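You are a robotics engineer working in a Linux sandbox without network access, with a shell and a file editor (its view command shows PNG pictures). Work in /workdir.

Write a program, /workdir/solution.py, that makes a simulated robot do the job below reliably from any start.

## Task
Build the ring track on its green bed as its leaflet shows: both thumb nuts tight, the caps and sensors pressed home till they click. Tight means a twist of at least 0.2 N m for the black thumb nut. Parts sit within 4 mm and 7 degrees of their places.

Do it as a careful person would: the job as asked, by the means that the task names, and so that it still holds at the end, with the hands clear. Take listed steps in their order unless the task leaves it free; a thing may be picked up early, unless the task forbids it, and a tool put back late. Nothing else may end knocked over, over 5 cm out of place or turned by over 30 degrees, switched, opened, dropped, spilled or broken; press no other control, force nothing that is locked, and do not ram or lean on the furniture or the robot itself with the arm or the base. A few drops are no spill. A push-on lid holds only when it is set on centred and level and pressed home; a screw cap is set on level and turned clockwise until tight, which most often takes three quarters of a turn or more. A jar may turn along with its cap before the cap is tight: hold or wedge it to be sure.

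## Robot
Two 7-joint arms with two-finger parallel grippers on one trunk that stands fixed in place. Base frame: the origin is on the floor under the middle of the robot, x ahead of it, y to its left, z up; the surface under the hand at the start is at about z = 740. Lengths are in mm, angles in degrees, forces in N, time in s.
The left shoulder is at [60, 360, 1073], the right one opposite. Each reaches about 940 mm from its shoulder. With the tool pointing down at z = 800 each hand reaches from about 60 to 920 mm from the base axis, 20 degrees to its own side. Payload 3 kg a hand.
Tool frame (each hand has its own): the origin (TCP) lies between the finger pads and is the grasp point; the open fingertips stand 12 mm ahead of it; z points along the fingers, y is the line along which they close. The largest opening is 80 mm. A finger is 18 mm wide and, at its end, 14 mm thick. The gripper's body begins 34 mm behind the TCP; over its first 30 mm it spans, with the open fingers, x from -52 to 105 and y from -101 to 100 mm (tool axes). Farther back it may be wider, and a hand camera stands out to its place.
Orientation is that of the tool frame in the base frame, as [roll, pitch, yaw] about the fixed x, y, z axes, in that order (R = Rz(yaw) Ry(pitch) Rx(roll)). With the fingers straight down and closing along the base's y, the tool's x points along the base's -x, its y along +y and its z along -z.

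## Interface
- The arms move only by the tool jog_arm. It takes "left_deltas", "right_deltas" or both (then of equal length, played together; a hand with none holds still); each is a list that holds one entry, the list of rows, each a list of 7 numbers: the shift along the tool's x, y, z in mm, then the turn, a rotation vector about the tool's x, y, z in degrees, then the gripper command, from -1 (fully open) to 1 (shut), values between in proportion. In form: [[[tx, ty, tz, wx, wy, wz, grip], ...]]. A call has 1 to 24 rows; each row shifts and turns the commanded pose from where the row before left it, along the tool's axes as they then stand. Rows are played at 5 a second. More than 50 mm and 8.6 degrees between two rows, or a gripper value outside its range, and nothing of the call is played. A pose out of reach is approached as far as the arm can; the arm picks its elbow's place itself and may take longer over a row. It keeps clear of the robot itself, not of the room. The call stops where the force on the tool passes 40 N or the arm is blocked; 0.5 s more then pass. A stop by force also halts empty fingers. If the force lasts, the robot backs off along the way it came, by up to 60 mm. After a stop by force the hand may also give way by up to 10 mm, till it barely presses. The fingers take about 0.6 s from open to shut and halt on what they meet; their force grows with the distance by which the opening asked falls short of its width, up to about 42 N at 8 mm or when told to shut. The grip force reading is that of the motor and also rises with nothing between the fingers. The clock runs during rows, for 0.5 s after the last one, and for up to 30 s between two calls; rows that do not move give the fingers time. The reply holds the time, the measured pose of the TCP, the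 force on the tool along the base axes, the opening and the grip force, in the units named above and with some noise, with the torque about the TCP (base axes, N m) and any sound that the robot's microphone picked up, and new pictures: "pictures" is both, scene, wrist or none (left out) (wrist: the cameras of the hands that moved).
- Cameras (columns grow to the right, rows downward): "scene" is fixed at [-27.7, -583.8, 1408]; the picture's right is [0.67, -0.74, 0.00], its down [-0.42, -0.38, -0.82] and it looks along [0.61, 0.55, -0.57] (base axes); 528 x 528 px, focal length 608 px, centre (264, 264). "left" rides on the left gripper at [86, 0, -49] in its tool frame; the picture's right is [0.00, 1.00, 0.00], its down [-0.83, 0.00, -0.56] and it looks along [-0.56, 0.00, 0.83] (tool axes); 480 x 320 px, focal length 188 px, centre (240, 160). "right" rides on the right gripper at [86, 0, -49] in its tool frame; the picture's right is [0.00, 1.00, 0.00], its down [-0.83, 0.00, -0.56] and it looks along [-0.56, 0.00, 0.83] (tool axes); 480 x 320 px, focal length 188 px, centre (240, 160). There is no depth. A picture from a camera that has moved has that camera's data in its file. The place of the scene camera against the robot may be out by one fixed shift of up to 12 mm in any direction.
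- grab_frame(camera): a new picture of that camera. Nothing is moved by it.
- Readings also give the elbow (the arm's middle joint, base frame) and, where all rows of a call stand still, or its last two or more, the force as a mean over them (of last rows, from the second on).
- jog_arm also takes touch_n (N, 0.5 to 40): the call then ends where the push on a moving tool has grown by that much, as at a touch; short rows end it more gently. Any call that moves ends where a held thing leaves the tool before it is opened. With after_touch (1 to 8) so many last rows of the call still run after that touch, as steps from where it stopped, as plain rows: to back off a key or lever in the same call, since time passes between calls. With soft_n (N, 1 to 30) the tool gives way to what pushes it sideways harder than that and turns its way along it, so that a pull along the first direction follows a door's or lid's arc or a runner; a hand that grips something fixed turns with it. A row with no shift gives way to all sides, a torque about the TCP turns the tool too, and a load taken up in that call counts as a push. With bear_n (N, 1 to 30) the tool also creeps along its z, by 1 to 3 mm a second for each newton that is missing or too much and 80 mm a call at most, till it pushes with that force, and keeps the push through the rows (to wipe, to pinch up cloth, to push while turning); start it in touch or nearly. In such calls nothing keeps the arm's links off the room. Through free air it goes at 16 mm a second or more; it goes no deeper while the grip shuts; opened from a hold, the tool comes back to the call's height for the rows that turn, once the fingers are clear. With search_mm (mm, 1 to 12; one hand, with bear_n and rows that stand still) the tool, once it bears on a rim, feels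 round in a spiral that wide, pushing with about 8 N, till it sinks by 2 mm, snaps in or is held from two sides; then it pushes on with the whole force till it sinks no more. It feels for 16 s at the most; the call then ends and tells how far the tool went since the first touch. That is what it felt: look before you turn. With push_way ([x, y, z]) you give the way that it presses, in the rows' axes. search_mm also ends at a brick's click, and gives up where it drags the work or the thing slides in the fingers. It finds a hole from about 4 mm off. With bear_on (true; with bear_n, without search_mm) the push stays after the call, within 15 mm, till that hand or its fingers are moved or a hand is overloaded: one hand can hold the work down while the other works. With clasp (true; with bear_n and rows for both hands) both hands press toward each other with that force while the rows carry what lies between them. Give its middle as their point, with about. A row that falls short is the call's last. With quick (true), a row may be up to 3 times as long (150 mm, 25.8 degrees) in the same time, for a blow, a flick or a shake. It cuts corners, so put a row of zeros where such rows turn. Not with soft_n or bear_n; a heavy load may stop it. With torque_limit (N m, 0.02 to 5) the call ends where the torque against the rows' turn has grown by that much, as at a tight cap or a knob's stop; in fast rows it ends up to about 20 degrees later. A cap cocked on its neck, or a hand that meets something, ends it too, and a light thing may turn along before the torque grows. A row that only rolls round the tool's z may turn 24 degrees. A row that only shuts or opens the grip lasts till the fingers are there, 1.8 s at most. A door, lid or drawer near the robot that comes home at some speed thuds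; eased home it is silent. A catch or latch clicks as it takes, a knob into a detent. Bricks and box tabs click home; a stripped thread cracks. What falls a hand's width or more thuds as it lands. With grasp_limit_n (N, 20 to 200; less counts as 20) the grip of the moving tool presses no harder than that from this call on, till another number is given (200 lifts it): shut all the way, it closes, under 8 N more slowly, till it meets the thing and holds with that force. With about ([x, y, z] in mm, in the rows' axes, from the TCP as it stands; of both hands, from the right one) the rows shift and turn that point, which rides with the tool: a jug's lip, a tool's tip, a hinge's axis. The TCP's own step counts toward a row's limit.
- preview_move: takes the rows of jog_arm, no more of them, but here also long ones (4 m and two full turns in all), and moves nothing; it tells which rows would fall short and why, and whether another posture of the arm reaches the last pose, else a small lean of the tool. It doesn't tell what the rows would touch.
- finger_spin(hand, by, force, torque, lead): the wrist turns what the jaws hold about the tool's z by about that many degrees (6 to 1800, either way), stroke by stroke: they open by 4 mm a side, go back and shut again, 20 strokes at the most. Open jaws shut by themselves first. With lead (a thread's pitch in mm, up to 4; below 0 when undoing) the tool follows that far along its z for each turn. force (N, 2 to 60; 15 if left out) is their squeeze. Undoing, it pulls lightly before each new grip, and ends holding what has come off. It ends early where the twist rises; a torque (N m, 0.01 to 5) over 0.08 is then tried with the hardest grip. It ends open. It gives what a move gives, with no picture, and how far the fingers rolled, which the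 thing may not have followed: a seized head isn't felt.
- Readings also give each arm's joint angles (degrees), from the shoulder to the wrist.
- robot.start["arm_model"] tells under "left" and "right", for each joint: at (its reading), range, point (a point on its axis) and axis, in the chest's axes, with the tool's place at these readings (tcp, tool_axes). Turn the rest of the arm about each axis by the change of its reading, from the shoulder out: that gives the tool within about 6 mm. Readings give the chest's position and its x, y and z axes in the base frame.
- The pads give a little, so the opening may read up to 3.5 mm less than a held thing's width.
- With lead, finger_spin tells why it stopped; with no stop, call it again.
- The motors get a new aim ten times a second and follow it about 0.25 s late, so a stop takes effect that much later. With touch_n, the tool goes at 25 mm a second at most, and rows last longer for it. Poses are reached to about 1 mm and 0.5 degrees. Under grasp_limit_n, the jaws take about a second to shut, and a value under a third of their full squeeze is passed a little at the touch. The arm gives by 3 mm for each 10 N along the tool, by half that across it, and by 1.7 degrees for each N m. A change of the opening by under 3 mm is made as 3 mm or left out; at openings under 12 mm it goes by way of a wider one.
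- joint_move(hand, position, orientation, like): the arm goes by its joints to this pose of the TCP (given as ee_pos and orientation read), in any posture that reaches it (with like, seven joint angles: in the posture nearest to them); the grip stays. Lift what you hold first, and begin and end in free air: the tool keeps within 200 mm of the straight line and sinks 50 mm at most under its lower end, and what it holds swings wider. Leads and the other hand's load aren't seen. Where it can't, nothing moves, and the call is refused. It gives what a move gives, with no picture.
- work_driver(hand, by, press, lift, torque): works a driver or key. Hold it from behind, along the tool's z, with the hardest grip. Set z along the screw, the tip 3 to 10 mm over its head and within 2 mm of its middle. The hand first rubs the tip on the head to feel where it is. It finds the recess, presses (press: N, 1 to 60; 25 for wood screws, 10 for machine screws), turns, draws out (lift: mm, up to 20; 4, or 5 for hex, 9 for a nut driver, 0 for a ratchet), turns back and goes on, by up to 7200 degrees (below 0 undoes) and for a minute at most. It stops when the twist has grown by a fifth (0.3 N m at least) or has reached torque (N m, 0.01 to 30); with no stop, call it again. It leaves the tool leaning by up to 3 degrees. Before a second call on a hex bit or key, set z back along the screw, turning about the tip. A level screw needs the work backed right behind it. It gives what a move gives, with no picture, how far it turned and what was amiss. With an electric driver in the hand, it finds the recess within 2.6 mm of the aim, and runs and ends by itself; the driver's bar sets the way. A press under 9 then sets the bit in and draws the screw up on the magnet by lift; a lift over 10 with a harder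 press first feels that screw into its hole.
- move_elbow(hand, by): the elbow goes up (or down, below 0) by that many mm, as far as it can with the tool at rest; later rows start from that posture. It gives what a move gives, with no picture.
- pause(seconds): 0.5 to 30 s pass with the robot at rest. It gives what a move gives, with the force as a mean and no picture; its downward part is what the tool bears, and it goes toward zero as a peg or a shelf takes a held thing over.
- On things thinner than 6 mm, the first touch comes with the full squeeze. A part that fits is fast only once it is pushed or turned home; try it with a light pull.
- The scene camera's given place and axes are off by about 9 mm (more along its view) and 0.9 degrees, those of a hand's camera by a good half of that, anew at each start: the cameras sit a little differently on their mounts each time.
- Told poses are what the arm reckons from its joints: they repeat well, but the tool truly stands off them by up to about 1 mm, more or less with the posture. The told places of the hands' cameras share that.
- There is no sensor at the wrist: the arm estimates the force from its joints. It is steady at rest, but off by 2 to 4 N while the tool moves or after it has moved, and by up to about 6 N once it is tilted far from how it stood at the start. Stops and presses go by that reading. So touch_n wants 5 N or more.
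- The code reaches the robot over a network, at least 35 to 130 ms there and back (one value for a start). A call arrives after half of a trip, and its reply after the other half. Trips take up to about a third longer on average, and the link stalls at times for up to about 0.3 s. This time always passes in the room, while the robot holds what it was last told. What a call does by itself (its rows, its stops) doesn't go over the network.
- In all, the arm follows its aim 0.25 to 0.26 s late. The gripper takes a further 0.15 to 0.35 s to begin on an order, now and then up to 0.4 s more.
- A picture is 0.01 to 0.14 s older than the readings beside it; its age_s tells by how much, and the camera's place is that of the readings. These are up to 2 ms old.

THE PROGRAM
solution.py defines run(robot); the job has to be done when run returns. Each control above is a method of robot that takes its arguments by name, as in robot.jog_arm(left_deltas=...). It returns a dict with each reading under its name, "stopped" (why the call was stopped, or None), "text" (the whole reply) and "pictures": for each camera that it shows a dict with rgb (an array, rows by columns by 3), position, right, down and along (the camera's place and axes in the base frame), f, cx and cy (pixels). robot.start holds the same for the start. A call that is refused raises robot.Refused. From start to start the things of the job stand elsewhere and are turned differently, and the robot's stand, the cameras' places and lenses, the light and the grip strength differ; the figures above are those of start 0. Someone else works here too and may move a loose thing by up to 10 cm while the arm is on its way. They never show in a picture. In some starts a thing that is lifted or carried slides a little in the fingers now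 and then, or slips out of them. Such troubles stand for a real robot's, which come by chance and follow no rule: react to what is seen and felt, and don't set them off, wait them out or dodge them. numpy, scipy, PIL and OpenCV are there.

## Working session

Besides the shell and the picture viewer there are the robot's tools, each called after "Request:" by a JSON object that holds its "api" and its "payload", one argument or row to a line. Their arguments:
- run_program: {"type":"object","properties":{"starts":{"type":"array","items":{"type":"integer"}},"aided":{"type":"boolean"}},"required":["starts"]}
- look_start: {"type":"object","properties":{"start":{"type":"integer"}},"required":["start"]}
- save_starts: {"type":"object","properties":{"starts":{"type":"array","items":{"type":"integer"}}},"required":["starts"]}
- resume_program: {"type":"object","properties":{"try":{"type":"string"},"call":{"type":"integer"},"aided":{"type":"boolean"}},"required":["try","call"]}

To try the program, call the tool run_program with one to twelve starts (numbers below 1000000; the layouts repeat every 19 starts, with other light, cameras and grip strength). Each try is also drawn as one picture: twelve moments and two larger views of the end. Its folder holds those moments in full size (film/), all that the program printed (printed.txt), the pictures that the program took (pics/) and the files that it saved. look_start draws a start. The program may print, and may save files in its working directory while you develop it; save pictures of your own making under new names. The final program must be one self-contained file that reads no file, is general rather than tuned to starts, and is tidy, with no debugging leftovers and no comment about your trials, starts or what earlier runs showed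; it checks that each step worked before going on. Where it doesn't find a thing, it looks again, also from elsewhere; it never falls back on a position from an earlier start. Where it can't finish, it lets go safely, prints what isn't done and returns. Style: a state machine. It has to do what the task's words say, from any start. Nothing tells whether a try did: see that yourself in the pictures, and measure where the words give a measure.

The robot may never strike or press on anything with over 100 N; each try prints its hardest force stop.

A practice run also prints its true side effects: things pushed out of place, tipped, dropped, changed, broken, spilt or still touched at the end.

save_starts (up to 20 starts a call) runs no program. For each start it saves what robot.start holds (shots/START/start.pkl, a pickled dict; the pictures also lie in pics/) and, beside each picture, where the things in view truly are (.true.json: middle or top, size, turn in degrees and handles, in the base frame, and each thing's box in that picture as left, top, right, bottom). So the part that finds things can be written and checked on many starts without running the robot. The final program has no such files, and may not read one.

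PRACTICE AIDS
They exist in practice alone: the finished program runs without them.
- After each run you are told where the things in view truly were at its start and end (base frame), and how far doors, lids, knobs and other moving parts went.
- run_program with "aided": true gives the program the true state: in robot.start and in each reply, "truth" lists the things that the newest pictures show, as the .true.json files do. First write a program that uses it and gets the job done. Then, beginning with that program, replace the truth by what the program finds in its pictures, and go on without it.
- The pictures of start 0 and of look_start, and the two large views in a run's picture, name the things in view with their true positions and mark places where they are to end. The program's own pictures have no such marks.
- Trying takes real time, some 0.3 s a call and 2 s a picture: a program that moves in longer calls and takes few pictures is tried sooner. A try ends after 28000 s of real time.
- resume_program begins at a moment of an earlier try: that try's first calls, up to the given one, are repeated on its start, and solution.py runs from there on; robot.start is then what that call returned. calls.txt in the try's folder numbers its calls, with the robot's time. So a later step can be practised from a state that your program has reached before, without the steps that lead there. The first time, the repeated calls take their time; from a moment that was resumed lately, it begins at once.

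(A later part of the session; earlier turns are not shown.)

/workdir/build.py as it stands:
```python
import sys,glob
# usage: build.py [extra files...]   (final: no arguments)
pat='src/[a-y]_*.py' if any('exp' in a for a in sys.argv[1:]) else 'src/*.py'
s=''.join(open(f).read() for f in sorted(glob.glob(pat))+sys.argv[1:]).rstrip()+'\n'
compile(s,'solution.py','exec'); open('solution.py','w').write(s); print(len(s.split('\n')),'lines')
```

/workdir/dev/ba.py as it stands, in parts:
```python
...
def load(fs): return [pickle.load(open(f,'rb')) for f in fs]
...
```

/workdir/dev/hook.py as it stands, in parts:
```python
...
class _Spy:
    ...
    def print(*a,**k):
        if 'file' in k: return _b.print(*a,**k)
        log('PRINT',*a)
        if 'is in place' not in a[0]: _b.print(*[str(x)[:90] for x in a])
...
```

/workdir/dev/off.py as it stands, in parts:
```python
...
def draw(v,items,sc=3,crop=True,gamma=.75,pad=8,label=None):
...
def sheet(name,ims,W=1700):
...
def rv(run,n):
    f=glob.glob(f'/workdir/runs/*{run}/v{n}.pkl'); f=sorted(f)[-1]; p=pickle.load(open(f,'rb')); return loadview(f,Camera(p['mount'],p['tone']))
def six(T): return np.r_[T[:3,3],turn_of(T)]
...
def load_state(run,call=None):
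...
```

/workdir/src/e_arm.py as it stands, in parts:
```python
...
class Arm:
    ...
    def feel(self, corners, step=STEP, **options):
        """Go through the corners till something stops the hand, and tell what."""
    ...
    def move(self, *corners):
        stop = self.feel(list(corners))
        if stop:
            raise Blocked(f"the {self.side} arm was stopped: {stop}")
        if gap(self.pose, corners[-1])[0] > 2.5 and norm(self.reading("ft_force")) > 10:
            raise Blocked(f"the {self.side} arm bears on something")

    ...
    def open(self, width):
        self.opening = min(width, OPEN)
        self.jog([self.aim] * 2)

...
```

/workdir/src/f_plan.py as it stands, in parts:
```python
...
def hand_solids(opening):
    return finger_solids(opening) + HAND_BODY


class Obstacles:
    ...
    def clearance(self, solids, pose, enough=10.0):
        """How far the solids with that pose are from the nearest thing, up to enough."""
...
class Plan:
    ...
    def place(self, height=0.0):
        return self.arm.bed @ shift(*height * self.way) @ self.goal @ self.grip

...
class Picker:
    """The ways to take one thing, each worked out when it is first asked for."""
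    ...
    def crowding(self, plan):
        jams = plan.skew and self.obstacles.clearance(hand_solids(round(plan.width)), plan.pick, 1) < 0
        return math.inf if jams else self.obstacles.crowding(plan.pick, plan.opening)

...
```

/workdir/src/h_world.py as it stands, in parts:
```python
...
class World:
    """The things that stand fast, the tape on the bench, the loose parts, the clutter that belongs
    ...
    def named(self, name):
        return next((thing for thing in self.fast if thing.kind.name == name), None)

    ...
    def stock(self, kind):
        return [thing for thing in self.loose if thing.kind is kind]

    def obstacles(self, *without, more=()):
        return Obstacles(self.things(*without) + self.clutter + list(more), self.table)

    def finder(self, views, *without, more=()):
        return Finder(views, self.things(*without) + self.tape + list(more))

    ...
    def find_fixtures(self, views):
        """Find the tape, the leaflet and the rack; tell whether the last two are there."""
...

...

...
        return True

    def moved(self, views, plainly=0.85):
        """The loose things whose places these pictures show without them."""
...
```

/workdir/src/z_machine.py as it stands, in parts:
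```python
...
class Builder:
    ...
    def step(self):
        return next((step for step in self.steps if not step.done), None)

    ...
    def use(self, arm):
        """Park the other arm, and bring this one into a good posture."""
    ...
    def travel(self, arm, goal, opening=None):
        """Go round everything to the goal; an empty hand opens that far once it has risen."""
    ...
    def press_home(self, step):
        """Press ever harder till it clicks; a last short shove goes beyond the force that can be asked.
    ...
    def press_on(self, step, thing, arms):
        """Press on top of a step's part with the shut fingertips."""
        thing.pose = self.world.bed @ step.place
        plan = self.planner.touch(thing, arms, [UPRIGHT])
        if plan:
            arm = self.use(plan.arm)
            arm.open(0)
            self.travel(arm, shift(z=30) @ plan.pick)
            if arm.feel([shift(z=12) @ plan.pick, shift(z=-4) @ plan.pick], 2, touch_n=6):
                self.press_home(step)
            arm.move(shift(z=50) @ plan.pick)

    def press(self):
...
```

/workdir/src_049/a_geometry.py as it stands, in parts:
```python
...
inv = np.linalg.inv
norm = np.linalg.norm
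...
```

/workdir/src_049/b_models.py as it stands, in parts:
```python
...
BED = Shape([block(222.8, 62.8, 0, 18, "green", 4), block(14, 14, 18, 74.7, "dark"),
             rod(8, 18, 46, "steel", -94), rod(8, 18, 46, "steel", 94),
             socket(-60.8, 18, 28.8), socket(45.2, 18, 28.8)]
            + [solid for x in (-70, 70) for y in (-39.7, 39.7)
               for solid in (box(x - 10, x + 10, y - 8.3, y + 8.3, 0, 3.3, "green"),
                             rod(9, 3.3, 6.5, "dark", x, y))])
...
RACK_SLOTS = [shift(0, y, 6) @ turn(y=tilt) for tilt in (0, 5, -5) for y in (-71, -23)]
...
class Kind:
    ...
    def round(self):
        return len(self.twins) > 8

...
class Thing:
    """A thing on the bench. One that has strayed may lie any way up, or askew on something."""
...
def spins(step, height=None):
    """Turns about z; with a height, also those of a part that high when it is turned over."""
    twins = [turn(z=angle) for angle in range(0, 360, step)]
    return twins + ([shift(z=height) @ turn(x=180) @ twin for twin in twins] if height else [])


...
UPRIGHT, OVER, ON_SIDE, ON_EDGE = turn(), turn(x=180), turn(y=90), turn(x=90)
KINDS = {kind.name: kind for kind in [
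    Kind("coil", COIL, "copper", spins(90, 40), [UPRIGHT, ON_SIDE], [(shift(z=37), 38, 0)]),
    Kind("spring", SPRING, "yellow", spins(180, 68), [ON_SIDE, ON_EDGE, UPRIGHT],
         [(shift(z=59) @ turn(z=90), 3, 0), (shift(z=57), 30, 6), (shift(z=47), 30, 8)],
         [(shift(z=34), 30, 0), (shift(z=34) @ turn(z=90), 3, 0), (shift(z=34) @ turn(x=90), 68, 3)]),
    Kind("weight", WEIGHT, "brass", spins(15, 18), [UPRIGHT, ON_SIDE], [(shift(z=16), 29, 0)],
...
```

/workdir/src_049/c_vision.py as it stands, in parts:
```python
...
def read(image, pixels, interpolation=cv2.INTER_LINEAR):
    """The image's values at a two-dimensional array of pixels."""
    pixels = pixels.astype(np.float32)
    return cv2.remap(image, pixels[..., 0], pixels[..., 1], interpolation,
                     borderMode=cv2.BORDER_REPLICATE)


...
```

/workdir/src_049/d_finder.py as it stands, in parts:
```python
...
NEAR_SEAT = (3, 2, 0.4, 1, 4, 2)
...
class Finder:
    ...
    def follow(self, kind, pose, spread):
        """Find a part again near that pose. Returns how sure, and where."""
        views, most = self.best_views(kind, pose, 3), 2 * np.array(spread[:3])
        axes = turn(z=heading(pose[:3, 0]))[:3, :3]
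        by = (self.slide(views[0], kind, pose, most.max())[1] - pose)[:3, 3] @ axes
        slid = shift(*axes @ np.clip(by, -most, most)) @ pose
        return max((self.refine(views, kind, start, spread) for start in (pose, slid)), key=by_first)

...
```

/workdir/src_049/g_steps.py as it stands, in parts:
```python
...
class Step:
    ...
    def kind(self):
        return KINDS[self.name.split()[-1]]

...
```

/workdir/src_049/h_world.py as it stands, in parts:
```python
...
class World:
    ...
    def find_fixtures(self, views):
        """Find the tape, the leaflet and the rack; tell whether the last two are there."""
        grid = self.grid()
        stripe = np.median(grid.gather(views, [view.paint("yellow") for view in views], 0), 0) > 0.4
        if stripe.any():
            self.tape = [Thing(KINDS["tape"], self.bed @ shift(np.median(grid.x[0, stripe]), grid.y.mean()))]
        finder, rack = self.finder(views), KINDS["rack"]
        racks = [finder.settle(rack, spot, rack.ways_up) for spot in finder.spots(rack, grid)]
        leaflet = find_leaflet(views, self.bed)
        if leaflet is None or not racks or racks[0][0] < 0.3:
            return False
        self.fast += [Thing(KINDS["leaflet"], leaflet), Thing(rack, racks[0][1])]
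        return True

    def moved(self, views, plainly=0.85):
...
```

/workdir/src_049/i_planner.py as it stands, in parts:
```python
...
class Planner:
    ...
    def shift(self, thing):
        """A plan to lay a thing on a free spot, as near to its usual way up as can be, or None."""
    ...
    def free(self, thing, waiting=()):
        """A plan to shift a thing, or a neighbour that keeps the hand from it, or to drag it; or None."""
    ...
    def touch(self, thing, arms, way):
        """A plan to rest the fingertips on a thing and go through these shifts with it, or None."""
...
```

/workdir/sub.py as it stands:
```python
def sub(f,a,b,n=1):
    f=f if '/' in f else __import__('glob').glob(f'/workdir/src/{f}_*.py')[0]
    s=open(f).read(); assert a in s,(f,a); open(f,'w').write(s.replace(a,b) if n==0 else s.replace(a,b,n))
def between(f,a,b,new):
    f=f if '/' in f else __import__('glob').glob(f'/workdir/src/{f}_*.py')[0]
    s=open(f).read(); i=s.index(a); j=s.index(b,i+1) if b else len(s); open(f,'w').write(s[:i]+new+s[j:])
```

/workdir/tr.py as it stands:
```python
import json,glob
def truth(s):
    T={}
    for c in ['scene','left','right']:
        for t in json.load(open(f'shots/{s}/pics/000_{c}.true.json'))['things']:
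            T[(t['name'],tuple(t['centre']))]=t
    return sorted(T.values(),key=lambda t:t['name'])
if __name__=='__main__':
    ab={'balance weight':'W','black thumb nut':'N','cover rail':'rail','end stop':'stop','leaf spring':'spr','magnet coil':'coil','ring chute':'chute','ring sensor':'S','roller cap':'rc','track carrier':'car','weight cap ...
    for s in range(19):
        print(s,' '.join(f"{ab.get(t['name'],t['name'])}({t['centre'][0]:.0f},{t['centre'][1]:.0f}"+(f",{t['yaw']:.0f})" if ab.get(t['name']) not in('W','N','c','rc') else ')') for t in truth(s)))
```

```bash
cd /workdir && PYTHONPATH=. python - <<'E'
from sub import *
sub('h','''        self.fast += [Thing(KINDS["leaflet"], leaflet), Thing(rack, racks[0][1])]
        return True
''','''
        def springs_in(pose):
            return sum(finder.follow(KINDS["spring"], pose @ slot, NEAR_SEAT)[0] for slot in RACK_SLOTS[:2])

        way_round = max((racks[0][1] @ spin for spin in spins(180)), key=springs_in)
        self.fast += [Thing(KINDS["leaflet"], leaflet), Thing(rack, way_round)]
        return True
''')
E
cat > dev/t_rack2.py <<'E'
exec(open('/workdir/dev/off.py').read())
import multiprocessing as mp
def one(d):
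    run=d.split('/')[-1]
    try: w0,arms,steps,pl=load_state(run,80)
    except Exception as e: return run+' skip'
    V=[rv(run,n) for n in range(13,23)]; w=World(w0.bed); ok=w.find_fixtures(V)
    if not ok: return run+' NOT FOUND'
    R=w.named('rack').pose; F=w.finder(V,w.named('rack'),w.named('leaflet'))
    sc=[[round(float(F.follow(KINDS['spring'],R@s@sl,NEAR_SEAT)[0]),2) for sl in RACK_SLOTS[:2]] for s in spins(180)]
    return f"{run} {six(inv(w.bed)@R)[5]:.0f} {sc} leaf {six(inv(w.bed)@w.named('leaflet').pose)[[0,1,5]].round()}"
D=sorted(sum((glob.glob(f'runs/{a}*') for a in sys.argv[1:]),[]))
with mp.get_context('fork').Pool(2) as P: print('\n'.join(P.map(one,D,1)))
E
time python dev/t_rack2.py 035 038 042 046 048 054 056
```

```text
035_start157 0 [[0.62, 0.56], [-0.17, -0.12]] leaf [  0. 166.   0.]
035_start158 -0 [[0.59, 0.47], [-0.15, -0.16]] leaf [ -0. 154.   3.]
035_start159 0 [[0.57, 0.53], [-0.25, -0.06]] leaf [  0. 166.  -0.]
035_start160 1 [[0.6, 0.56], [-0.22, -0.17]] leaf [  0. 168.  -0.]
035_start161 -1 [[0.55, 0.64], [-0.24, -0.14]] leaf [ 42. 158.   0.]
035_start162 0 [[0.6, 0.49], [-0.25, -0.14]] leaf [ 40. 172.  -0.]
035_start163 0 [[0.6, 0.49], [-0.27, -0.07]] leaf [ -2. 168.   0.]
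035_start164 0 [[0.59, 0.52], [-0.21, -0.07]] leaf [  0. 170.   0.]
035_start165 0 [[0.61, 0.62], [-0.21, -0.13]] leaf [ -0. 168.   0.]
035_start166 -0 [[0.66, 0.62], [-0.3, -0.03]] leaf [ -2. 170.  -1.]
038_start161 -1 [[0.54, 0.64], [-0.26, -0.13]] leaf [ 44. 158.  -0.]
038_start166 0 [[0.61, 0.61], [-0.3, -0.08]] leaf [  0. 168.  -0.]
038_start167 0 [[0.64, 0.55], [-0.23, -0.18]] leaf [  0. 170.  -1.]
038_start168 0 [[0.61, 0.58], [-0.24, -0.25]] leaf [-18. 160.  -1.]
038_start169 -0 [[0.62, 0.43], [-0.25, -0.14]] leaf [  2. 170.   0.]
038_start170 -0 [[0.61, 0.56], [-0.25, -0.12]] leaf [  2. 170.  -0.]
038_start171 0 [[0.58, 0.5], [-0.22, -0.18]] leaf [ -0. 172.  -1.]
038_start172 -0 [[0.58, 0.52], [-0.26, -0.2]] leaf [  2. 168.  -0.]
042_start173 -0 [[0.6, 0.53], [-0.25, -0.16]] leaf [  0. 170.  -1.]
042_start174 0 [[0.56, 0.55], [-0.26, -0.18]] leaf [  2. 170.   0.]
042_start175 -0 [[0.59, 0.39], [-0.24, -0.09]] leaf [-48. 160.   1.]
042_start176 0 [[0.64, 0.44], [-0.21, -0.15]] leaf [  0. 168.  -0.]
042_start177 -0 [[0.62, 0.57], [-0.15, -0.08]] leaf [  0. 156.   3.]
042_start178 0 [[0.58, 0.54], [-0.27, -0.08]] leaf [  0. 168.  -1.]
046_start179 0 [[0.57, 0.51], [-0.25, -0.13]] leaf [ -2. 166.  -0.]
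046_start180 -0 [[0.63, 0.69], [-0.25, -0.13]] leaf [ 42. 158.   0.]
046_start181 -0 [[0.59, 0.62], [-0.28, -0.13]] leaf [ 42. 170.   0.]
046_start182 -0 [[0.6, 0.5], [-0.26, -0.15]] leaf [ -2. 168.  -0.]
046_start183 0 [[0.58, 0.53], [-0.24, -0.14]] leaf [ -2. 172.  -1.]
046_start184 -0 [[0.64, 0.63], [-0.24, -0.18]] leaf [ -0. 172.  -1.]
046_start185 -0 [[0.55, 0.59], [-0.29, -0.12]] leaf [  0. 168.   0.]
046_start186 0 [[0.61, 0.53], [-0.24, -0.16]] leaf [  0. 168.   0.]
046_start187 -0 [[0.66, 0.61], [-0.26, -0.07]] leaf [-16. 160.   0.]
046_start188 0 [[0.6, 0.51], [-0.23, -0.14]] leaf [  0. 170.   0.]
046_start189 0 [[0.6, 0.58], [-0.25, -0.12]] leaf [  0. 168.   0.]
046_start190 1 [[0.58, 0.51], [-0.23, -0.19]] leaf [  0. 170.  -1.]
048_start191 0 [[0.56, 0.49], [-0.24, -0.17]] leaf [  0. 168.   0.]
048_start192 -0 [[0.6, 0.53], [-0.25, -0.19]] leaf [  2. 170.  -0.]
048_start193 0 [[0.62, 0.52], [-0.25, -0.14]] leaf [  2. 168.   0.]
048_start194 1 [[0.55, 0.45], [-0.28, -0.1]] leaf [-50. 158.  -0.]
048_start195 0 [[0.65, 0.61], [-0.22, -0.12]] leaf [  2. 170.   0.]
048_start196 -0 [[0.54, 0.54], [-0.15, -0.23]] leaf [ -0. 154.   3.]
048_start197 1 [[0.55, 0.52], [-0.27, -0.13]] leaf [  2. 168.   0.]
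048_start201 0 [[0.62, 0.61], [-0.23, -0.15]] leaf [  2. 168.   0.]
054_start210 0 [[0.65, 0.54], [-0.25, -0.17]] leaf [ -0. 168.   0.]
054_start211 0 [[0.58, 0.55], [-0.24, -0.14]] leaf [  0. 172.   0.]
056_start204 -0 [[0.63, 0.65], [-0.25, -0.13]] leaf [  0. 168.   0.]
056_start210 0 [[0.65, 0.54], [-0.25, -0.13]] leaf [  0. 168.   0.]
real	0m42.081s
user	1m18.061s
sys	0m3.405s
```

```bash
cd /workdir && cat > /tmp/c.py <<'E'
exec(open('/workdir/dev/off.py').read())
run='056_start210'; R=pickle.load(open(f'runs/{run}/rec.pkl','rb')); w,arms,steps,pl=load_state(run,85)
ims=[]
for n in (30,31,35,36):
    v=rv(run,n); ims.append(draw(v,[(KINDS[k].shape,T) for m,k,T in R if m==str(n)]+[(BED,arms[0].bed)],sc=1.7 and 2,crop=False)[:, 60:900])
    print(n,[ (t['name'],t['centre'],t.get('turn'),t.get('tilt')) for t in v.truth if 'sensor' in t['name']], six(v.tool).round(1), v.tool[:3,:3].round(2).tolist())
sheet('c',ims)
E
python /tmp/c.py; grep -n "^plan sensor" runs/05[456]_start210/log.txt | cut -c1-200; for r in 054 055; do grep -A4 "STATE grasp coil" runs/${r}_start210/log.txt | cut -c1-160 | head -24; done
```

```text
30 [('ring sensor', [592.0, -269.0, 748.0], None, 90), ('ring sensor', [500.0, 195.0, 748.0], None, 90)] [ 499.9  208.   828.2  -88.3 -156.7    0.2] [[-0.52, 0.86, -0.0], [0.86, 0.52, -0.0], [0.0, -0.0, -1.0]]
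31 [('ring sensor', [592.0, -269.0, 748.0], None, 90), ('ring sensor', [500.0, 195.0, 748.0], None, 90)] [ 500.1  210.   783.4  -84.1 -159.1    0.1] [[-0.56, 0.83, -0.0], [0.83, 0.56, -0.0], [0.0, -0.0, -1.0]]
35 [('ring sensor', [592.0, -269.0, 748.0], None, 90), ('ring sensor', [502.0, 189.0, 748.0], None, 90)] [ 499.1  202.8  828.3  -66.8 -167.1   -0.2] [[-0.72, 0.69, -0.0], [0.69, 0.72, 0.0], [0.0, 0.0, -1.0]]
36 [('ring sensor', [592.0, -269.0, 748.0], None, 90), ('ring sensor', [502.0, 189.0, 748.0], None, 90)] [ 498.8  203.8  783.4  -66.2 -167.1    0.5] [[-0.73, 0.68, -0.01], [0.68, 0.73, -0.0], [0.0, -0.01, -1.0]]
runs/054_start210/log.txt:126:plan sensor [-104.  -45.    8.] ASIDE to [-218.2 -135.7] left cost 15.0 leans 0 15 [-5.5 -0.  30. ]  25s
runs/054_start210/log.txt:200:plan sensor [-52. -55.   8.] ASIDE to [ 310.  -133.5] left cost 16.3 leans 0 0 [ 2.4 -7.8 16.5]  32s
runs/054_start210/log.txt:886:plan sensor [ 310. -150.    8.] final left cost 16.3 leans 30 60 [ 8.6  0.  24. ]  1s
runs/054_start210/log.txt:937:plan sensor [359.  48.   8.] final right cost 23.0 leans 45 45 [ 8.7 -0.  24. ]  0s
runs/055_start210/log.txt:126:plan sensor [-104.  -45.    8.] ASIDE to [-218.2 -135.7] left cost 15.4 leans 0 15 [ 5.5  0.  30. ]  36s
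runs/055_start210/log.txt:159:plan sensor [-61. -71.   8.] ASIDE to [-224.3 -158.2] left cost 16.3 leans 0 15 [ 6.9 -4.4 16.5]  34s
runs/056_start210/log.txt:131:plan sensor [-104.  -45.    8.] ASIDE to [-218.2 -135.7] left cost 15.5 leans 0 15 [-5.5 -0.  30. ]  28s
runs/056_start210/log.txt:164:plan sensor [-99. -42.   8.] ASIDE to [-218.2 -135.7] left cost 15.3 leans 0 15 [-5.5  0.  30. ]  22s
runs/056_start210/log.txt:197:plan sensor [-97. -49.   8.] ASIDE to [-224.3 -158.2] left cost 9.8 leans 0 15 [ 5.5 -0.  10. ]  6s
runs/056_start210/log.txt:998:plan sensor [-205. -150.    8.] final right cost 14.5 leans 30 60 [ 8.6  0.  24. ]  1s
runs/056_start210/log.txt:1042:plan sensor [-78.  -8. 130.] final right cost 14.5 leans 60 60 [ 9.4 -0.1 23.9] UNREACHABLE 0s
runs/056_start210/log.txt:1056:plan sensor [-78.  -8. 130.] final right cost 14.5 leans 60 60 [ 9.4 -0.1 23.9] UNREACHABLE 0s
runs/056_start210/log.txt:1068:plan sensor [-78.  -8. 130.] final right cost 14.5 leans 60 60 [ 9.4 -0.1 23.9] UNREACHABLE 0s
STATE grasp coil call 63
   #64 jog l t146 [605.2 223.  766.5] F [0.1 0.5 0.2] w 56.1 touch_n=10
   #65 jog l t148 [605.3 223.1 766.6] F [ 0.6 -0.6  1.1] w 41.8
STATE lift coil call 65
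   #66 jog l t150 [605.8 222.7 801.5] F [-0.5  0.4 -1.6] w 41.8
--
STATE grasp coil call 85
   #86 jog l t214 [500.1 209.3 753.9] F [-0.1  0.1  0.5] w 41.8 touch_n=10
   #87 jog l t216 [494.4 209.7 752.6] F [-13.3  -0.7   2.8] w 13.3
STATE lift coil call 87
   #88 jog l t217 [499.6 209.2 788.5] F [-1.   1.4  0.4] w 0.0 stopped in row 4 (left hand): the held thing left the tool
--
STATE grasp coil call 104
   #105 jog l t263 [485.7  95.9 755.9] F [-0.3  1.5  3.1] w 36.4 touch_n=10
   #106 jog l t264 [485.7  95.9 755.7] F [-0.7  1.2  1.6] w 28.2
STATE lift coil call 106
   #107 jog l t265 [485.5  95.7 791. ] F [ 0.2 -0.1 -0.7] w 28.2
--
STATE grasp coil call 127
   #128 jog l t333 [482.3 140.  753.6] F [ 0.8 -0.5  0.6] w 53.0 touch_n=10
   #129 jog l t335 [482.6 140.2 753.8] F [-0.5 -0.4  1. ] w 32.3
STATE lift coil call 129
   #130 jog l t336 [482.  140.7 788.9] F [-0.3  0.8  1.1] w 32.3
--
STATE grasp coil call 63
   #64 jog l t147 [605.8 223.1 766.5] F [0.5 1.7 0.9] w 56.1 touch_n=10
   #65 jog l t149 [605.7 223.2 766.6] F [0.8 0.1 2.2] w 41.8
STATE lift coil call 65
   #66 jog l t150 [605.4 223.3 801.6] F [ 0.3  0.3 -2.2] w 41.8
--
STATE grasp coil call 85
   #86 jog l t218 [499.6 208.8 753.1] F [-0.2  0.2 -0.5] w 41.8 touch_n=10
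   #87 jog l t220 [496.4 209.3 752.3] F [-7.1 -0.9  0.5] w 16.0
STATE lift coil call 87
   #88 jog l t221 [499.7 209.3 788.6] F [-0.1  0.3  1.8] w 0.0 stopped in row 4 (left hand): the held thing left the tool
--
STATE grasp coil call 117
   #118 jog l t299 [ 389.5 -120.4  776.6] F [-0.3  0.  -0.5] w 52.0 touch_n=10
   #119 jog l t301 [ 389.6 -120.4  776.6] F [-0.9  0.3 -0.3] w 37.4
STATE lift coil call 119
   #120 jog l t302 [ 389.8 -120.7  811.8] F [-1.2  0.1 -1. ] w 37.4
```

View /workdir/v/c.png

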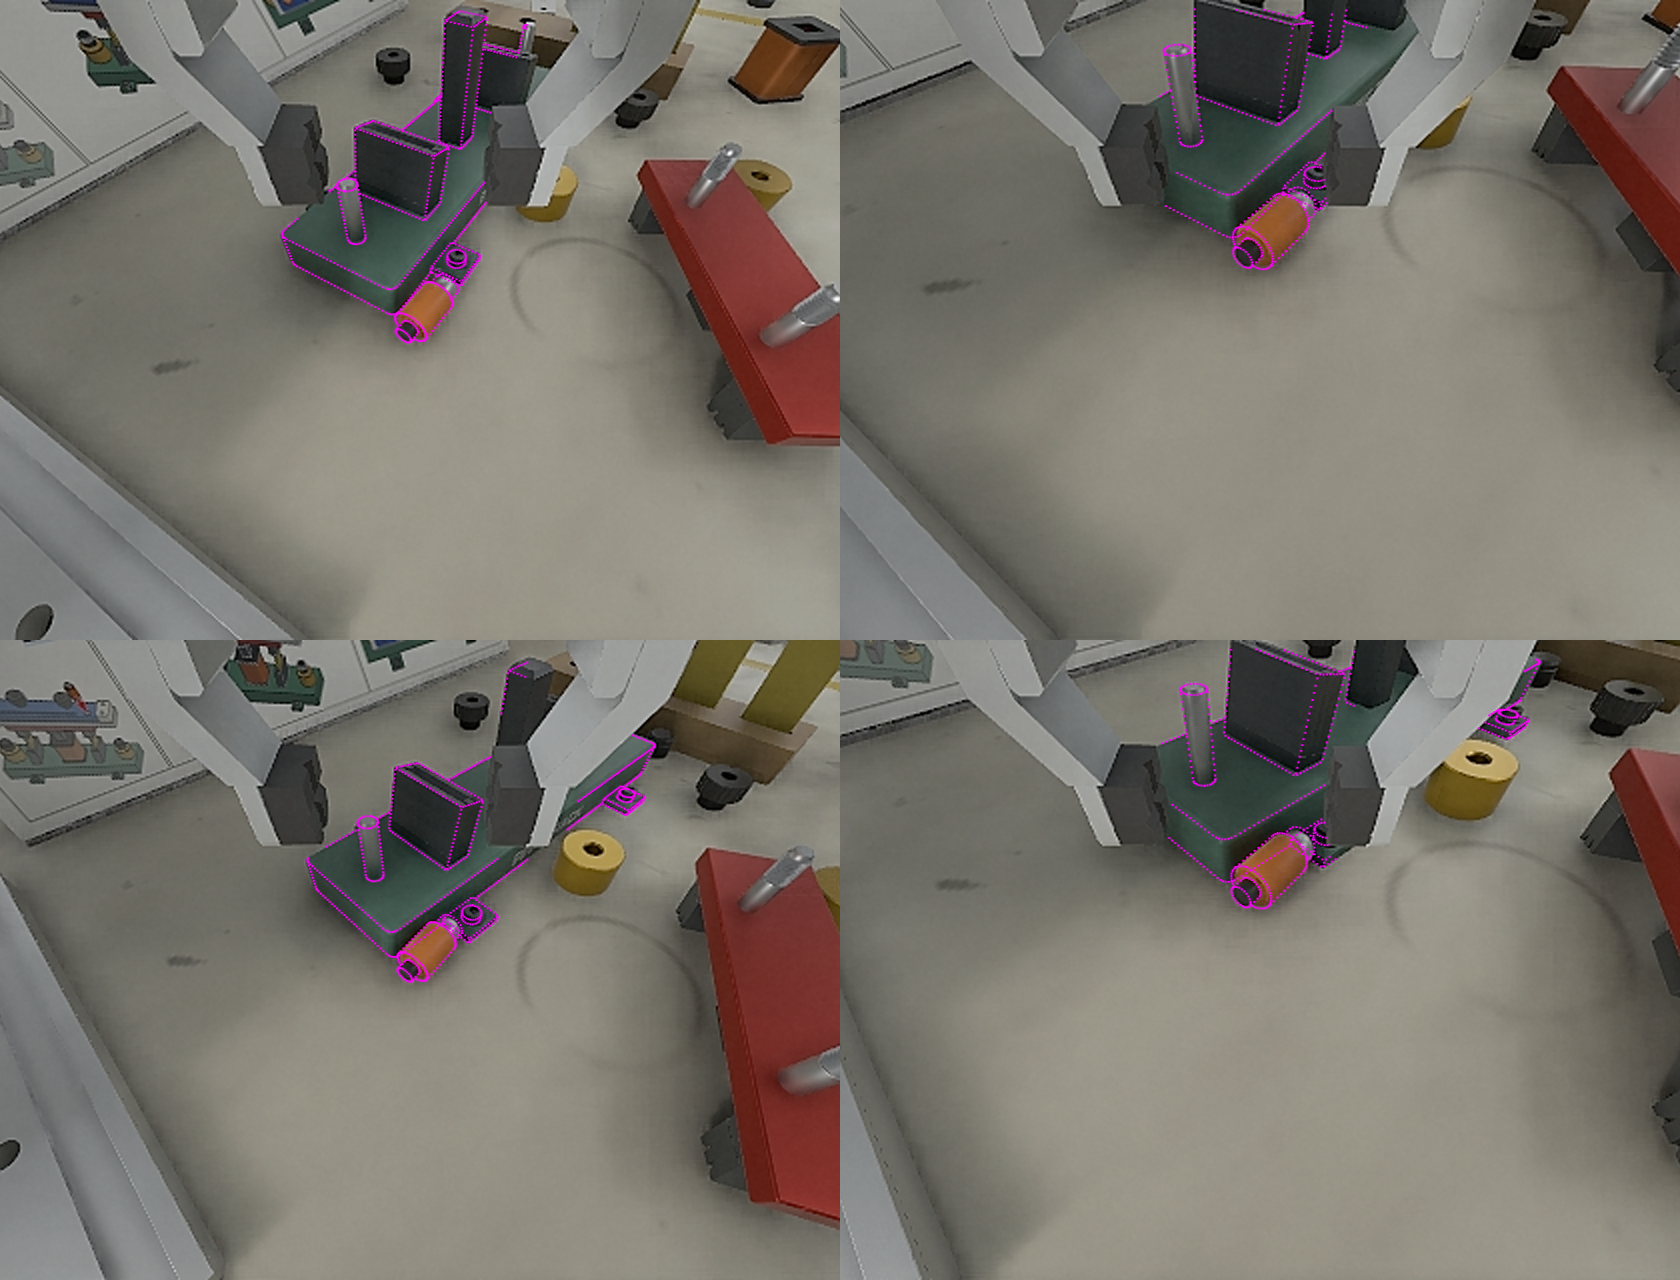

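```bash
cd /workdir && sed -n 1,24p src/b_models.py; grep -n -i "sensor" src/b_models.py; sed -n 92,185p src/b_models.py
```

```text
# ----------------------------------------------------------------------------------------------
# The kit, as its leaflet shows it. The bed's frame lies on the table under its middle: x along
# the bed to the right, y toward the leaflet.
# ----------------------------------------------------------------------------------------------

TABLE_Z = 740.0
SLANT = 12.0
SLANT_UP = turn(y=SLANT)[:3, 2]


def socket(x, base, length):
    """A slanted socket for a leaf spring that stands on a face (or hangs from it: length < 0)."""
    mouth = carry(shift(x, 0, base) @ turn(y=SLANT), block(14, 40.6, length - 1, length).high)
    foot = mouth - np.outer((mouth[:, 2] - base) / SLANT_UP[2], SLANT_UP)
    return Solid(foot, mouth, "dark") if length > 0 else Solid(mouth, foot, "dark")


BED = Shape([block(222.8, 62.8, 0, 18, "green", 4), block(14, 14, 18, 74.7, "dark"),
             rod(8, 18, 46, "steel", -94), rod(8, 18, 46, "steel", 94),
             socket(-60.8, 18, 28.8), socket(45.2, 18, 28.8)]
            + [solid for x in (-70, 70) for y in (-39.7, 39.7)
               for solid in (box(x - 10, x + 10, y - 8.3, y + 8.3, 0, 3.3, "green"),
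                             rod(9, 3.3, 6.5, "dark", x, y))])
BED_OUTLINE = Shape([solid for solid in BED.solids if solid.paint == "green"], creases=False)
58:SENSOR = Shape([rod(11.8, 0, 8, "steel"), rod(16, 8, 28, "orange"), rod(7.7, 28, 33, "dark")])
175:    Kind("sensor", SENSOR, "orange", spins(15), [ON_SIDE, UPRIGHT],

    @property
    def round(self):
        return len(self.twins) > 8

    def tilt_between(self, a, b):
        """By how much it has to be tipped to get from one pose to the other."""
        return min(angle_between((a @ twin)[2, :3], b[2, :3]) for twin in self.twins)

    def lying(self, spot, way_up):
        """Its pose when it lies that way up, with its middle over the spot."""
        corners = carry(way_up, self.shape.corners)
        x, y, _ = carry(way_up, self.shape.middle)
        return spot @ shift(-x, -y, -corners[:, 2].min()) @ way_up


@dataclass(eq=False)
class Thing:
    """A thing on the bench. One that has strayed may lie any way up, or askew on something."""
    kind: Kind
    pose: np.ndarray
    strayed: bool = False

    @property
    def middle(self):
        return carry(self.pose, self.kind.shape.middle)

    @property
    def corners(self):
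        return carry(self.pose, self.kind.shape.corners)

    @property
    def flat(self):
        return self.kind.plate and abs(self.pose[2, 0]) > 0.985

    @property
    def face_down(self):
        """Whether it is a long part that only two hands can turn the right way up."""
        return self.kind.long and self.pose[2, 2] < -0.85


def bodies_of(things):
    return [(solid, thing.pose) for thing in things for solid in thing.kind.shape.bodies]


def spins(step, height=None):
    """Turns about z; with a height, also those of a part that high when it is turned over."""
    twins = [turn(z=angle) for angle in range(0, 360, step)]
    return twins + ([shift(z=height) @ turn(x=180) @ twin for twin in twins] if height else [])


def pinches_at(distances, height, width):
    """Pinches across a long part, at these distances to either side of its middle."""
    return [(shift(x, 0, height), width, 6 * (x / 100) ** 2 + abs(x) / 50)
            for x in sorted({side * distance for distance in distances for side in (-1, 1)})]


def fixture(name, shape, paint=None):
    return Kind(name, shape, paint, [UPRIGHT], [UPRIGHT])


UPRIGHT, OVER, ON_SIDE, ON_EDGE = turn(), turn(x=180), turn(y=90), turn(x=90)
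KINDS = {kind.name: kind for kind in [
    Kind("coil", COIL, "copper", spins(90, 40), [UPRIGHT, ON_SIDE], [(shift(z=37), 38, 0)]),
    Kind("spring", SPRING, "yellow", spins(180, 68), [ON_SIDE, ON_EDGE, UPRIGHT],
         [(shift(z=59) @ turn(z=90), 3, 0), (shift(z=57), 30, 6), (shift(z=47), 30, 8)],
         [(shift(z=34), 30, 0), (shift(z=34) @ turn(z=90), 3, 0), (shift(z=34) @ turn(x=90), 68, 3)]),
    Kind("weight", WEIGHT, "brass", spins(15, 18), [UPRIGHT, ON_SIDE], [(shift(z=16), 29, 0)],
         [(shift(z=9) @ turn(x=90), 18, 3)]),
    Kind("cap", CAP, "dark", spins(15), [UPRIGHT, ON_SIDE, OVER], [(shift(z=5), 17.5, 0)],
         [(shift(z=6.3) @ turn(x=90), 12.6, 3)]),
    Kind("carrier", CARRIER, "red", [UPRIGHT], [UPRIGHT, ON_EDGE, turn(x=-90), turn(x=134)],
         pinches_at(range(0, 60, 14), 27, 42),
         [(shift(x, 10, 44) @ turn(z=90), 8, 5) for x in (-36, 36)]),
    Kind("chute", CHUTE, "grey", [UPRIGHT], [UPRIGHT, turn(y=-2.8) @ OVER],
         pinches_at(range(0, 61, 15), 5, 44), pinches_at((75, 88, 100), 5, 44)),
    Kind("rail", RAIL, "blue", [UPRIGHT], [UPRIGHT, OVER],
         pinches_at(range(0, 61, 15), 5, 40), pinches_at((72, 83), 5, 40)),
    Kind("nut", NUT, "dark", spins(15), [UPRIGHT, turn(y=57), ON_SIDE, OVER],
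         [(shift(z=14), 25.5, 0)], [(shift(z=8.7) @ turn(x=90), 17.5, 3)]),
    Kind("stop", STOP, "white", spins(180, 13.8), [UPRIGHT, ON_SIDE, ON_EDGE],
         [(shift(z=6.9), 42, 0), (shift(z=6.9) @ turn(z=90), 22, 0.5)],
         [(shift(z=6.9) @ turn(x=90), 13.8, 3)]),
    Kind("sensor", SENSOR, "orange", spins(15), [ON_SIDE, UPRIGHT],
         [(shift(z=24), 15.6, 1), (shift(z=18), 15.6, 0)],
         [(shift(z=16.5) @ turn(x=90), 33, 3), (shift(z=10), 15.6, 0)]),
    Kind("roller", ROLLER, "dark", spins(15), [UPRIGHT]),
    fixture("bed", BED, "green"), fixture("rack", RACK, "wood"), fixture("leaflet", LEAFLET),
    fixture("tape", TAPE), fixture("surrounds", SURROUNDS)]}
```

```bash
cd /workdir && grep -l "STATE press \(left\|right\) sensor" runs/*/log.txt; for f in $(grep -l "STATE press \(left\|right\) sensor" runs/*/log.txt | tail -4); do echo $f; grep -A9 "STATE press \(left\|right\) sensor" $f | grep "STATE press\|bear\|heard" | cut -c1-130; done; grep "heard" runs/054_start210/log.txt | cut -c1-130
```

```text
runs/026_start136/log.txt
runs/028_start136/log.txt
runs/047_start182/log.txt
runs/047_start188/log.txt
runs/026_start136/log.txt
STATE press left sensor call 400
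runs/028_start136/log.txt
STATE press left sensor call 399
   #405 jog l t950 [636.8 215.7 900.6] F [-0.5  5.5 13.3] w 0.0 bear_n=15
   #407 jog l t952 [637.3 214.3 900.4] F [-1.1  8.6 21.3] w 0.0 bear_n=23
STATE press left sensor call 415
   #419 jog l t968 [636.8 215.1 900.2] F [-1.4  7.  15.7] w 0.0 bear_n=15
   #421 jog l t970 [637.  214.7 900.2] F [-2.6  9.4 20.2] w 0.0 bear_n=23
   #423 jog l t972 [637.  214.2 900.3] F [-4.4 11.6 28.3] w 0.0 bear_n=30
STATE press left sensor call 429
   #433 jog l t986 [637.  215.7 900.4] F [-2.9  5.2 12.3] w 0.0 bear_n=15
   #435 jog l t988 [637.6 214.8 900.5] F [-5.1  9.1 21.1] w 0.0 bear_n=23
   #437 jog l t990 [637.8 214.3 900.5] F [-6.6 11.6 27.1] w 0.0 bear_n=30
STATE press left sensor call 443
   #447 jog l t1004 [637.6 214.9 900.3] F [-2.1  5.9 15.4] w 0.0 bear_n=15
   #449 jog l t1006 [638.1 214.7 900.3] F [-4.1  7.2 20.2] w 0.0 bear_n=23
   #451 jog l t1008 [638.2 214.2 900.5] F [-5.  10.8 28.4] w 0.0 bear_n=30
STATE press left sensor call 457
runs/047_start182/log.txt
STATE press left sensor call 434
   #438 jog l t1006 [536.8 215.3 900. ] F [-2.2  4.4 15.1] w 0.0 bear_n=15 stops so far: 3, the hardest at 93 N
   #440 jog l t1009 [537.3 214.9 900.1] F [-3.2  7.5 21.9] w 0.0 bear_n=23 stops so far: 3, the hardest at 93 N
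   #442 jog l t1011 [538.3 214.4 900.1] F [-5.4 10.1 28.7] w 0.0 bear_n=30 stops so far: 3, the hardest at 93 N
STATE press right sensor call 527
   #531 jog l t1155 [536.5  61.4 899. ] F [-2.1 -3.3 14.8] w 0.0 bear_n=15 heard: snap stops so far: 3, the hardest at 93 N
runs/047_start188/log.txt
STATE press left sensor call 434
   #438 jog r t1039 [636.2  67.2 899.3] F [-1.2  5.  15.2] w 0.0 bear_n=15 heard: snap
STATE press right sensor call 465
   #469 jog r t1091 [637.4 -85.9 900.2] F [-2.9 -2.2 15.6] w 0.0 bear_n=15
   #471 jog r t1094 [637.9 -85.  900.6] F [-3.6 -5.  22.4] w 0.0 bear_n=23
   #473 jog r t1096 [638.1 -84.2 900.5] F [-4.8 -6.1 29.9] w 0.0 bear_n=30
   #288 jog l t605 [543.  185.1 792.8] F [-8.9  4.5 24.1] w 16.7 bear_n=23 heard: snap
   #314 jog r t649 [544.2  -3.6 792.6] F [-7.5 -7.5 22.7] w 16.7 bear_n=23 heard: snap
   #493 jog l t1297 [541.7 174.7 878.8] F [-5.1 12.8 27. ] w 14.6 bear_n=30 heard: snap
   #522 jog r t1352 [527.8  17.  878.4] F [-2.2 -7.3 22.9] w 14.6 bear_n=23 heard: snap
```

```bash
cd /workdir && cp -r src src_056 && PYTHONPATH=. python - <<'E'
from sub import *
sub('z','''        """Press on top of a step's part with the shut fingertips."""
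        thing.pose = self.world.bed @ step.place
        plan = self.planner.touch(thing, arms, [UPRIGHT])
        if plan:
            arm = self.use(plan.arm)
            arm.open(0)
            self.travel(arm, shift(z=30) @ plan.pick)
            if arm.feel([shift(z=12) @ plan.pick, shift(z=-4) @ plan.pick], 2, touch_n=6):
                self.press_home(step)
            arm.move(shift(z=50) @ plan.pick)
''','''        """Press a cap home with the shut fingertips, or a sensor, which they would cock, in a new grip."""
        thing.pose = self.world.bed @ step.place
        if step.kind.name == "cap":
            plan, opening, depth = self.planner.touch(thing, arms, [UPRIGHT]), 0, 4
        else:
            picker = Picker(thing, arms, self.world.obstacles(thing))
            plan, opening, depth = picker.plan(step.goals, exact=True), 24, 0
        if plan:
            arm = self.use(plan.arm)
            arm.open(opening)
            self.travel(arm, plan.place(40))
            touched = arm.feel([plan.place(25), plan.place(-depth)], 2, touch_n=6)
            arm.open(0)
            if touched or arm.holding:
                self.press_home(step)
            arm.open(opening)
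            arm.move(plan.place(50))
''')
sub('f','''        jams = plan.skew and self.obstacles.clearance(hand_solids(round(plan.width)), plan.pick, 1) < 0
''','''        jams = plan.skew and self.obstacles.clearance(plan.loaded_hand, shift(z=1) @ plan.pick, 1) < 0
''')
E
cat > /tmp/p.py <<'E'
exec(open('/workdir/dev/off.py').read())
for run,call in (('056_start210',85),('056_start210',103),('055_start210',83)):
    w,arms,steps,pl=load_state(run,call); th=min(w.stock(KINDS['sensor']),key=lambda t:norm(t.middle-(500,195,748))); t=time.time()
    p=pl.free(th); print(run,call,th.middle,p and (p.thing.kind.name,p.drags,p.skew,round(p.cost,1),p.grip[:3,3],(p.place()-p.pick)[:3,3],p.arm.side),round(time.time()-t))
E
python /tmp/p.py; grep -c "DRAG" runs/*/log.txt | grep -v ":0"; grep -h "DRAG" runs/*/log.txt | cut -c1-120 | tail -20
```

```text
056_start210 85 [498.51 194.67 748.12] ('sensor', False, -18, np.float64(15.6), array([-4.37, -6.87, 16.5 ]), array([-122.95,   97.74,    1.39]), 'left') 42
056_start210 103 [501.28 189.63 748.09] ('sensor', False, -18, np.float64(22.3), array([13.52,  0.88, 16.5 ]), array([-122.02,  101.4 ,    1.65]), 'right') 42
055_start210 83 [498.5  194.76 747.99] ('sensor', False, 0, np.float64(20.0), array([ 2.94, 12.23, 16.5 ]), array([-88.6 ,  32.19,   1.46]), 'right') 42
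runs/039_start171/log.txt:1
runs/043_start174/log.txt:1
plan chute [-278.  128.   10.] ASIDE DRAG to [-282.1   27.8] left cost 0.5 leans 0 0 [-73.2   0.   21.7]  3s
plan stop [139.  16.  11.] ASIDE DRAG to [ 145.6 -137.1] left cost 5.6 leans 42 42 [-26.3   0.1   5.9]  6s
```

```bash
cd /workdir && ./bd pop=1 && python -m py_compile solution.py
```

```text
2450 lines
```

Request:
{"api": "run_program", "payload": {
  "starts": [210,204],
  "aided": true
}}

```text
start 210: the program ran to its end; ended at 1448 s after 576 calls; force stops 0; side effects: none; picture: runs/057_start210/film.png
truly, at the start (base frame, mm): leaf spring middle [474.0, -86.0, 780.0], turned -90.0 degrees; leaf spring middle [522.0, -90.0, 780.0], turned -90.0 degrees; magnet coil middle [389.0, -122.0, 760.0], turned -140.0 degrees; balance weight middle [391.0, 33.0, 749.0], turned 88.0 degrees; balance weight middle [486.0, 94.0, 749.0], turned -127.0 degrees; track carrier middle [565.0, 230.0, 768.0], turned 170.0 degrees; ring chute middle [574.0, 332.0, 750.0], turned 2.0 degrees; cover rail middle [484.0, 398.0, 744.0], turned -179.0 degrees; end stop middle [585.0, -160.0, 747.0], turned 21.0 degrees; weight cap middle [520.0, -51.0, 746.0], turned -16.0 degrees; weight cap middle [487.0, -186.0, 746.0], turned -126.0 degrees; black thumb nut middle [466.0, -19.0, 749.0], turned 86.0 degrees; black thumb nut middle [638.0, 14.0, 749.0], turned 49.0 degrees; ring sensor middle [592.0, -269.0, 748.0], turned -109.0 degrees; ring sensor middle [500.0, 195.0, 748.0], turned 176.0 degrees; roller cap middle [479.0, -317.0, 746.0], turned -90.0 degrees
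truly, at the end (base frame, mm): leaf spring middle [544.0, 37.0, 797.0], turned -90.0 degrees; leaf spring middle [544.0, 143.0, 797.0], turned -90.0 degrees; magnet coil middle [544.0, 90.0, 780.0], turned -90.0 degrees; balance weight middle [544.0, 184.0, 769.0], turned 119.0 degrees; balance weight middle [544.0, -4.0, 769.0], turned 13.0 degrees; track carrier middle [544.0, 82.0, 843.0], turned -90.0 degrees; ring chute middle [544.0, 79.0, 854.0], turned -90.0 degrees; cover rail middle [544.0, 89.0, 858.0], turned -90.0 degrees; end stop middle [543.0, -18.0, 860.0], turned 91.0 degrees; weight cap middle [544.0, -4.0, 786.0], turned -32.0 degrees; weight cap middle [544.0, 184.0, 786.0], turned -81.0 degrees; black thumb nut middle [554.0, 46.0, 871.0], turned 125.0 degrees; black thumb nut middle [554.0, 118.0, 871.0], turned -59.0 degrees; ring sensor middle [537.0, 10.0, 871.0], turned -75.0 degrees; ring sensor middle [535.0, 167.0, 871.0], turned -28.0 degrees; ring track leaflet middle [806.0, 90.0, 873.0], turned -90.0 degrees
The ring track is built.

start 204: the program ran to its end; ended at 1587 s after 677 calls; force stops 0; side effects: none; picture: runs/057_start204/film.png
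truly, at the start (base frame, mm): leaf spring middle [674.0, -186.0, 780.0], turned -90.0 degrees; leaf spring middle [722.0, -190.0, 780.0], turned -90.0 degrees; magnet coil middle [601.0, -317.0, 760.0], turned 91.0 degrees; balance weight middle [617.0, -11.0, 749.0], turned 140.0 degrees; balance weight middle [633.0, -131.0, 749.0], turned -119.0 degrees; track carrier middle [617.0, 88.0, 768.0], turned 38.0 degrees; ring chute middle [658.0, 241.0, 750.0], turned 2.0 degrees; cover rail middle [727.0, 307.0, 744.0], turned -1.0 degrees; end stop middle [806.0, -233.0, 747.0], turned 9.0 degrees; weight cap middle [819.0, 9.0, 746.0], turned -41.0 degrees; weight cap middle [704.0, -352.0, 746.0], turned 96.0 degrees; black thumb nut middle [775.0, -353.0, 749.0], turned 100.0 degrees; black thumb nut middle [794.0, -298.0, 749.0], turned 35.0 degrees; ring sensor middle [885.0, -98.0, 748.0], turned 40.0 degrees; ring sensor middle [840.0, 126.0, 748.0], turned -89.0 degrees; bending roller middle [609.0, -427.0, 747.0], turned -90.0 degrees
truly, at the end (base frame, mm): leaf spring middle [744.0, 43.0, 797.0], turned -90.0 degrees; leaf spring middle [744.0, -63.0, 797.0], turned -90.0 degrees; magnet coil middle [744.0, -10.0, 780.0], turned -180.0 degrees; balance weight middle [744.0, 84.0, 769.0], turned -132.0 degrees; balance weight middle [744.0, -104.0, 769.0], turned -166.0 degrees; track carrier middle [744.0, -18.0, 843.0], turned -90.0 degrees; ring chute middle [744.0, -21.0, 854.0], turned -90.0 degrees; cover rail middle [744.0, -11.0, 858.0], turned -90.0 degrees; end stop middle [744.0, -118.0, 860.0], turned -90.0 degrees; weight cap middle [744.0, 84.0, 786.0], turned -9.0 degrees; weight cap middle [744.0, -104.0, 786.0], turned 155.0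 degrees; black thumb nut middle [754.0, 18.0, 871.0], turned 112.0 degrees; black thumb nut middle [755.0, -54.0, 871.0], turned 23.0 degrees; ring sensor middle [736.0, -90.0, 871.0], turned -63.0 degrees; ring sensor middle [736.0, 67.0, 871.0], turned -123.0 degrees; ring track leaflet middle [1006.0, -10.0, 873.0], turned -90.0 degrees
carry: the right arm was stopped: stopped in row 12 (right hand): the held thing left the 
The ring track is built.
```

```bash
cd /workdir && for s in 210 204; do echo == $s; grep "INJECT pop\|heard\|STATE press" runs/057_start$s/log.txt | cut -c1-120 | head -30; done; python build.py && python dev/lint.py; python -m py_compile solution.py; grep -n "INJECT\|truth\|open(\"\|open('\|pickle\|log(" solution.py | head; awk 'length>112' solution.py | wc -l; cp -r src src_058; cp solution.py final_058.py
```

```text
== 210
   #255 jog r t557 [543.9 184.2 792.4] F [-6.9 -7.  22.6] w 16.7 bear_n=23 heard: snap
   #274 jog r t574 [543.4 183.8 798.9] F [2.3 1.  3.4] w 16.7 heard: pop
INJECT pop True
STATE press_again right cap call 281
   #289 jog l t607 [542.6 183.5 803.6] F [-7.9  3.1 22.3] w 0.0 bear_n=23 heard: snap
   #311 jog r t646 [544.1  -3.8 792.7] F [-6.8 -4.2 21.6] w 16.7 bear_n=23 heard: snap
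   #334 jog r t665 [543.8  -5.1 801.3] F [-1.2 -1.2 -0.2] w 16.7 heard: pop
INJECT pop True
STATE press right cap call 338
   #345 jog r t687 [544.   -3.5 804.2] F [-8.6 -4.  22.3] w 0.0 bear_n=23 heard: snap
STATE press_again right sensor call 526
   #536 jog r t1366 [535.5 167.4 878.9] F [-0.9  7.6 22.2] w 15.0 bear_n=23 heard: snap
STATE press_again None call 562
   #571 jog r t1438 [537.   13.6 878.8] F [ -4.7 -11.2  21.2] w 15.0 bear_n=23 heard: snap
== 204
   #315 jog l t650 [743.5  84.2 794. ] F [-10.8   5.3  23. ] w 16.8 bear_n=23 heard: snap
   #336 jog l t668 [743.4  83.6 801.4] F [ 1.8 -0.3  2.9] w 16.8 heard: pop
INJECT pop True
STATE press_again right cap call 343
   #349 jog l t692 [744.4  83.2 803.7] F [-6.6  1.1 22.6] w 0.0 bear_n=23 heard: snap
   #371 jog r t732 [ 744.2 -104.   793.5] F [-10.7  -2.9  24.3] w 16.8 bear_n=23 heard: snap
   #390 jog r t748 [ 743.9 -103.8  799.3] F [2.3 0.  0.4] w 16.8 heard: pop
INJECT pop True
STATE press right cap call 394
   #400 jog r t769 [ 745.1 -104.5  804.3] F [-11.2  -4.8  22.2] w 0.0 bear_n=23 heard: snap
STATE press_again right sensor call 627
   #637 jog l t1508 [736.7  67.  877.5] F [-4.9 12.1 18.8] w 14.7 bear_n=23 heard: snap
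STATE press_again None call 664
   #672 jog r t1578 [737.3 -87.1 878.3] F [-7.1 -8.5 22.3] w 14.6 bear_n=23 heard: snap
2326 lines
lines>110: []
416:    logs = np.log(rgb + 6.0)
417:    return np.stack([np.log(rgb.mean(-1) + 6.0), logs[..., 0] - logs[..., 1],
0
```

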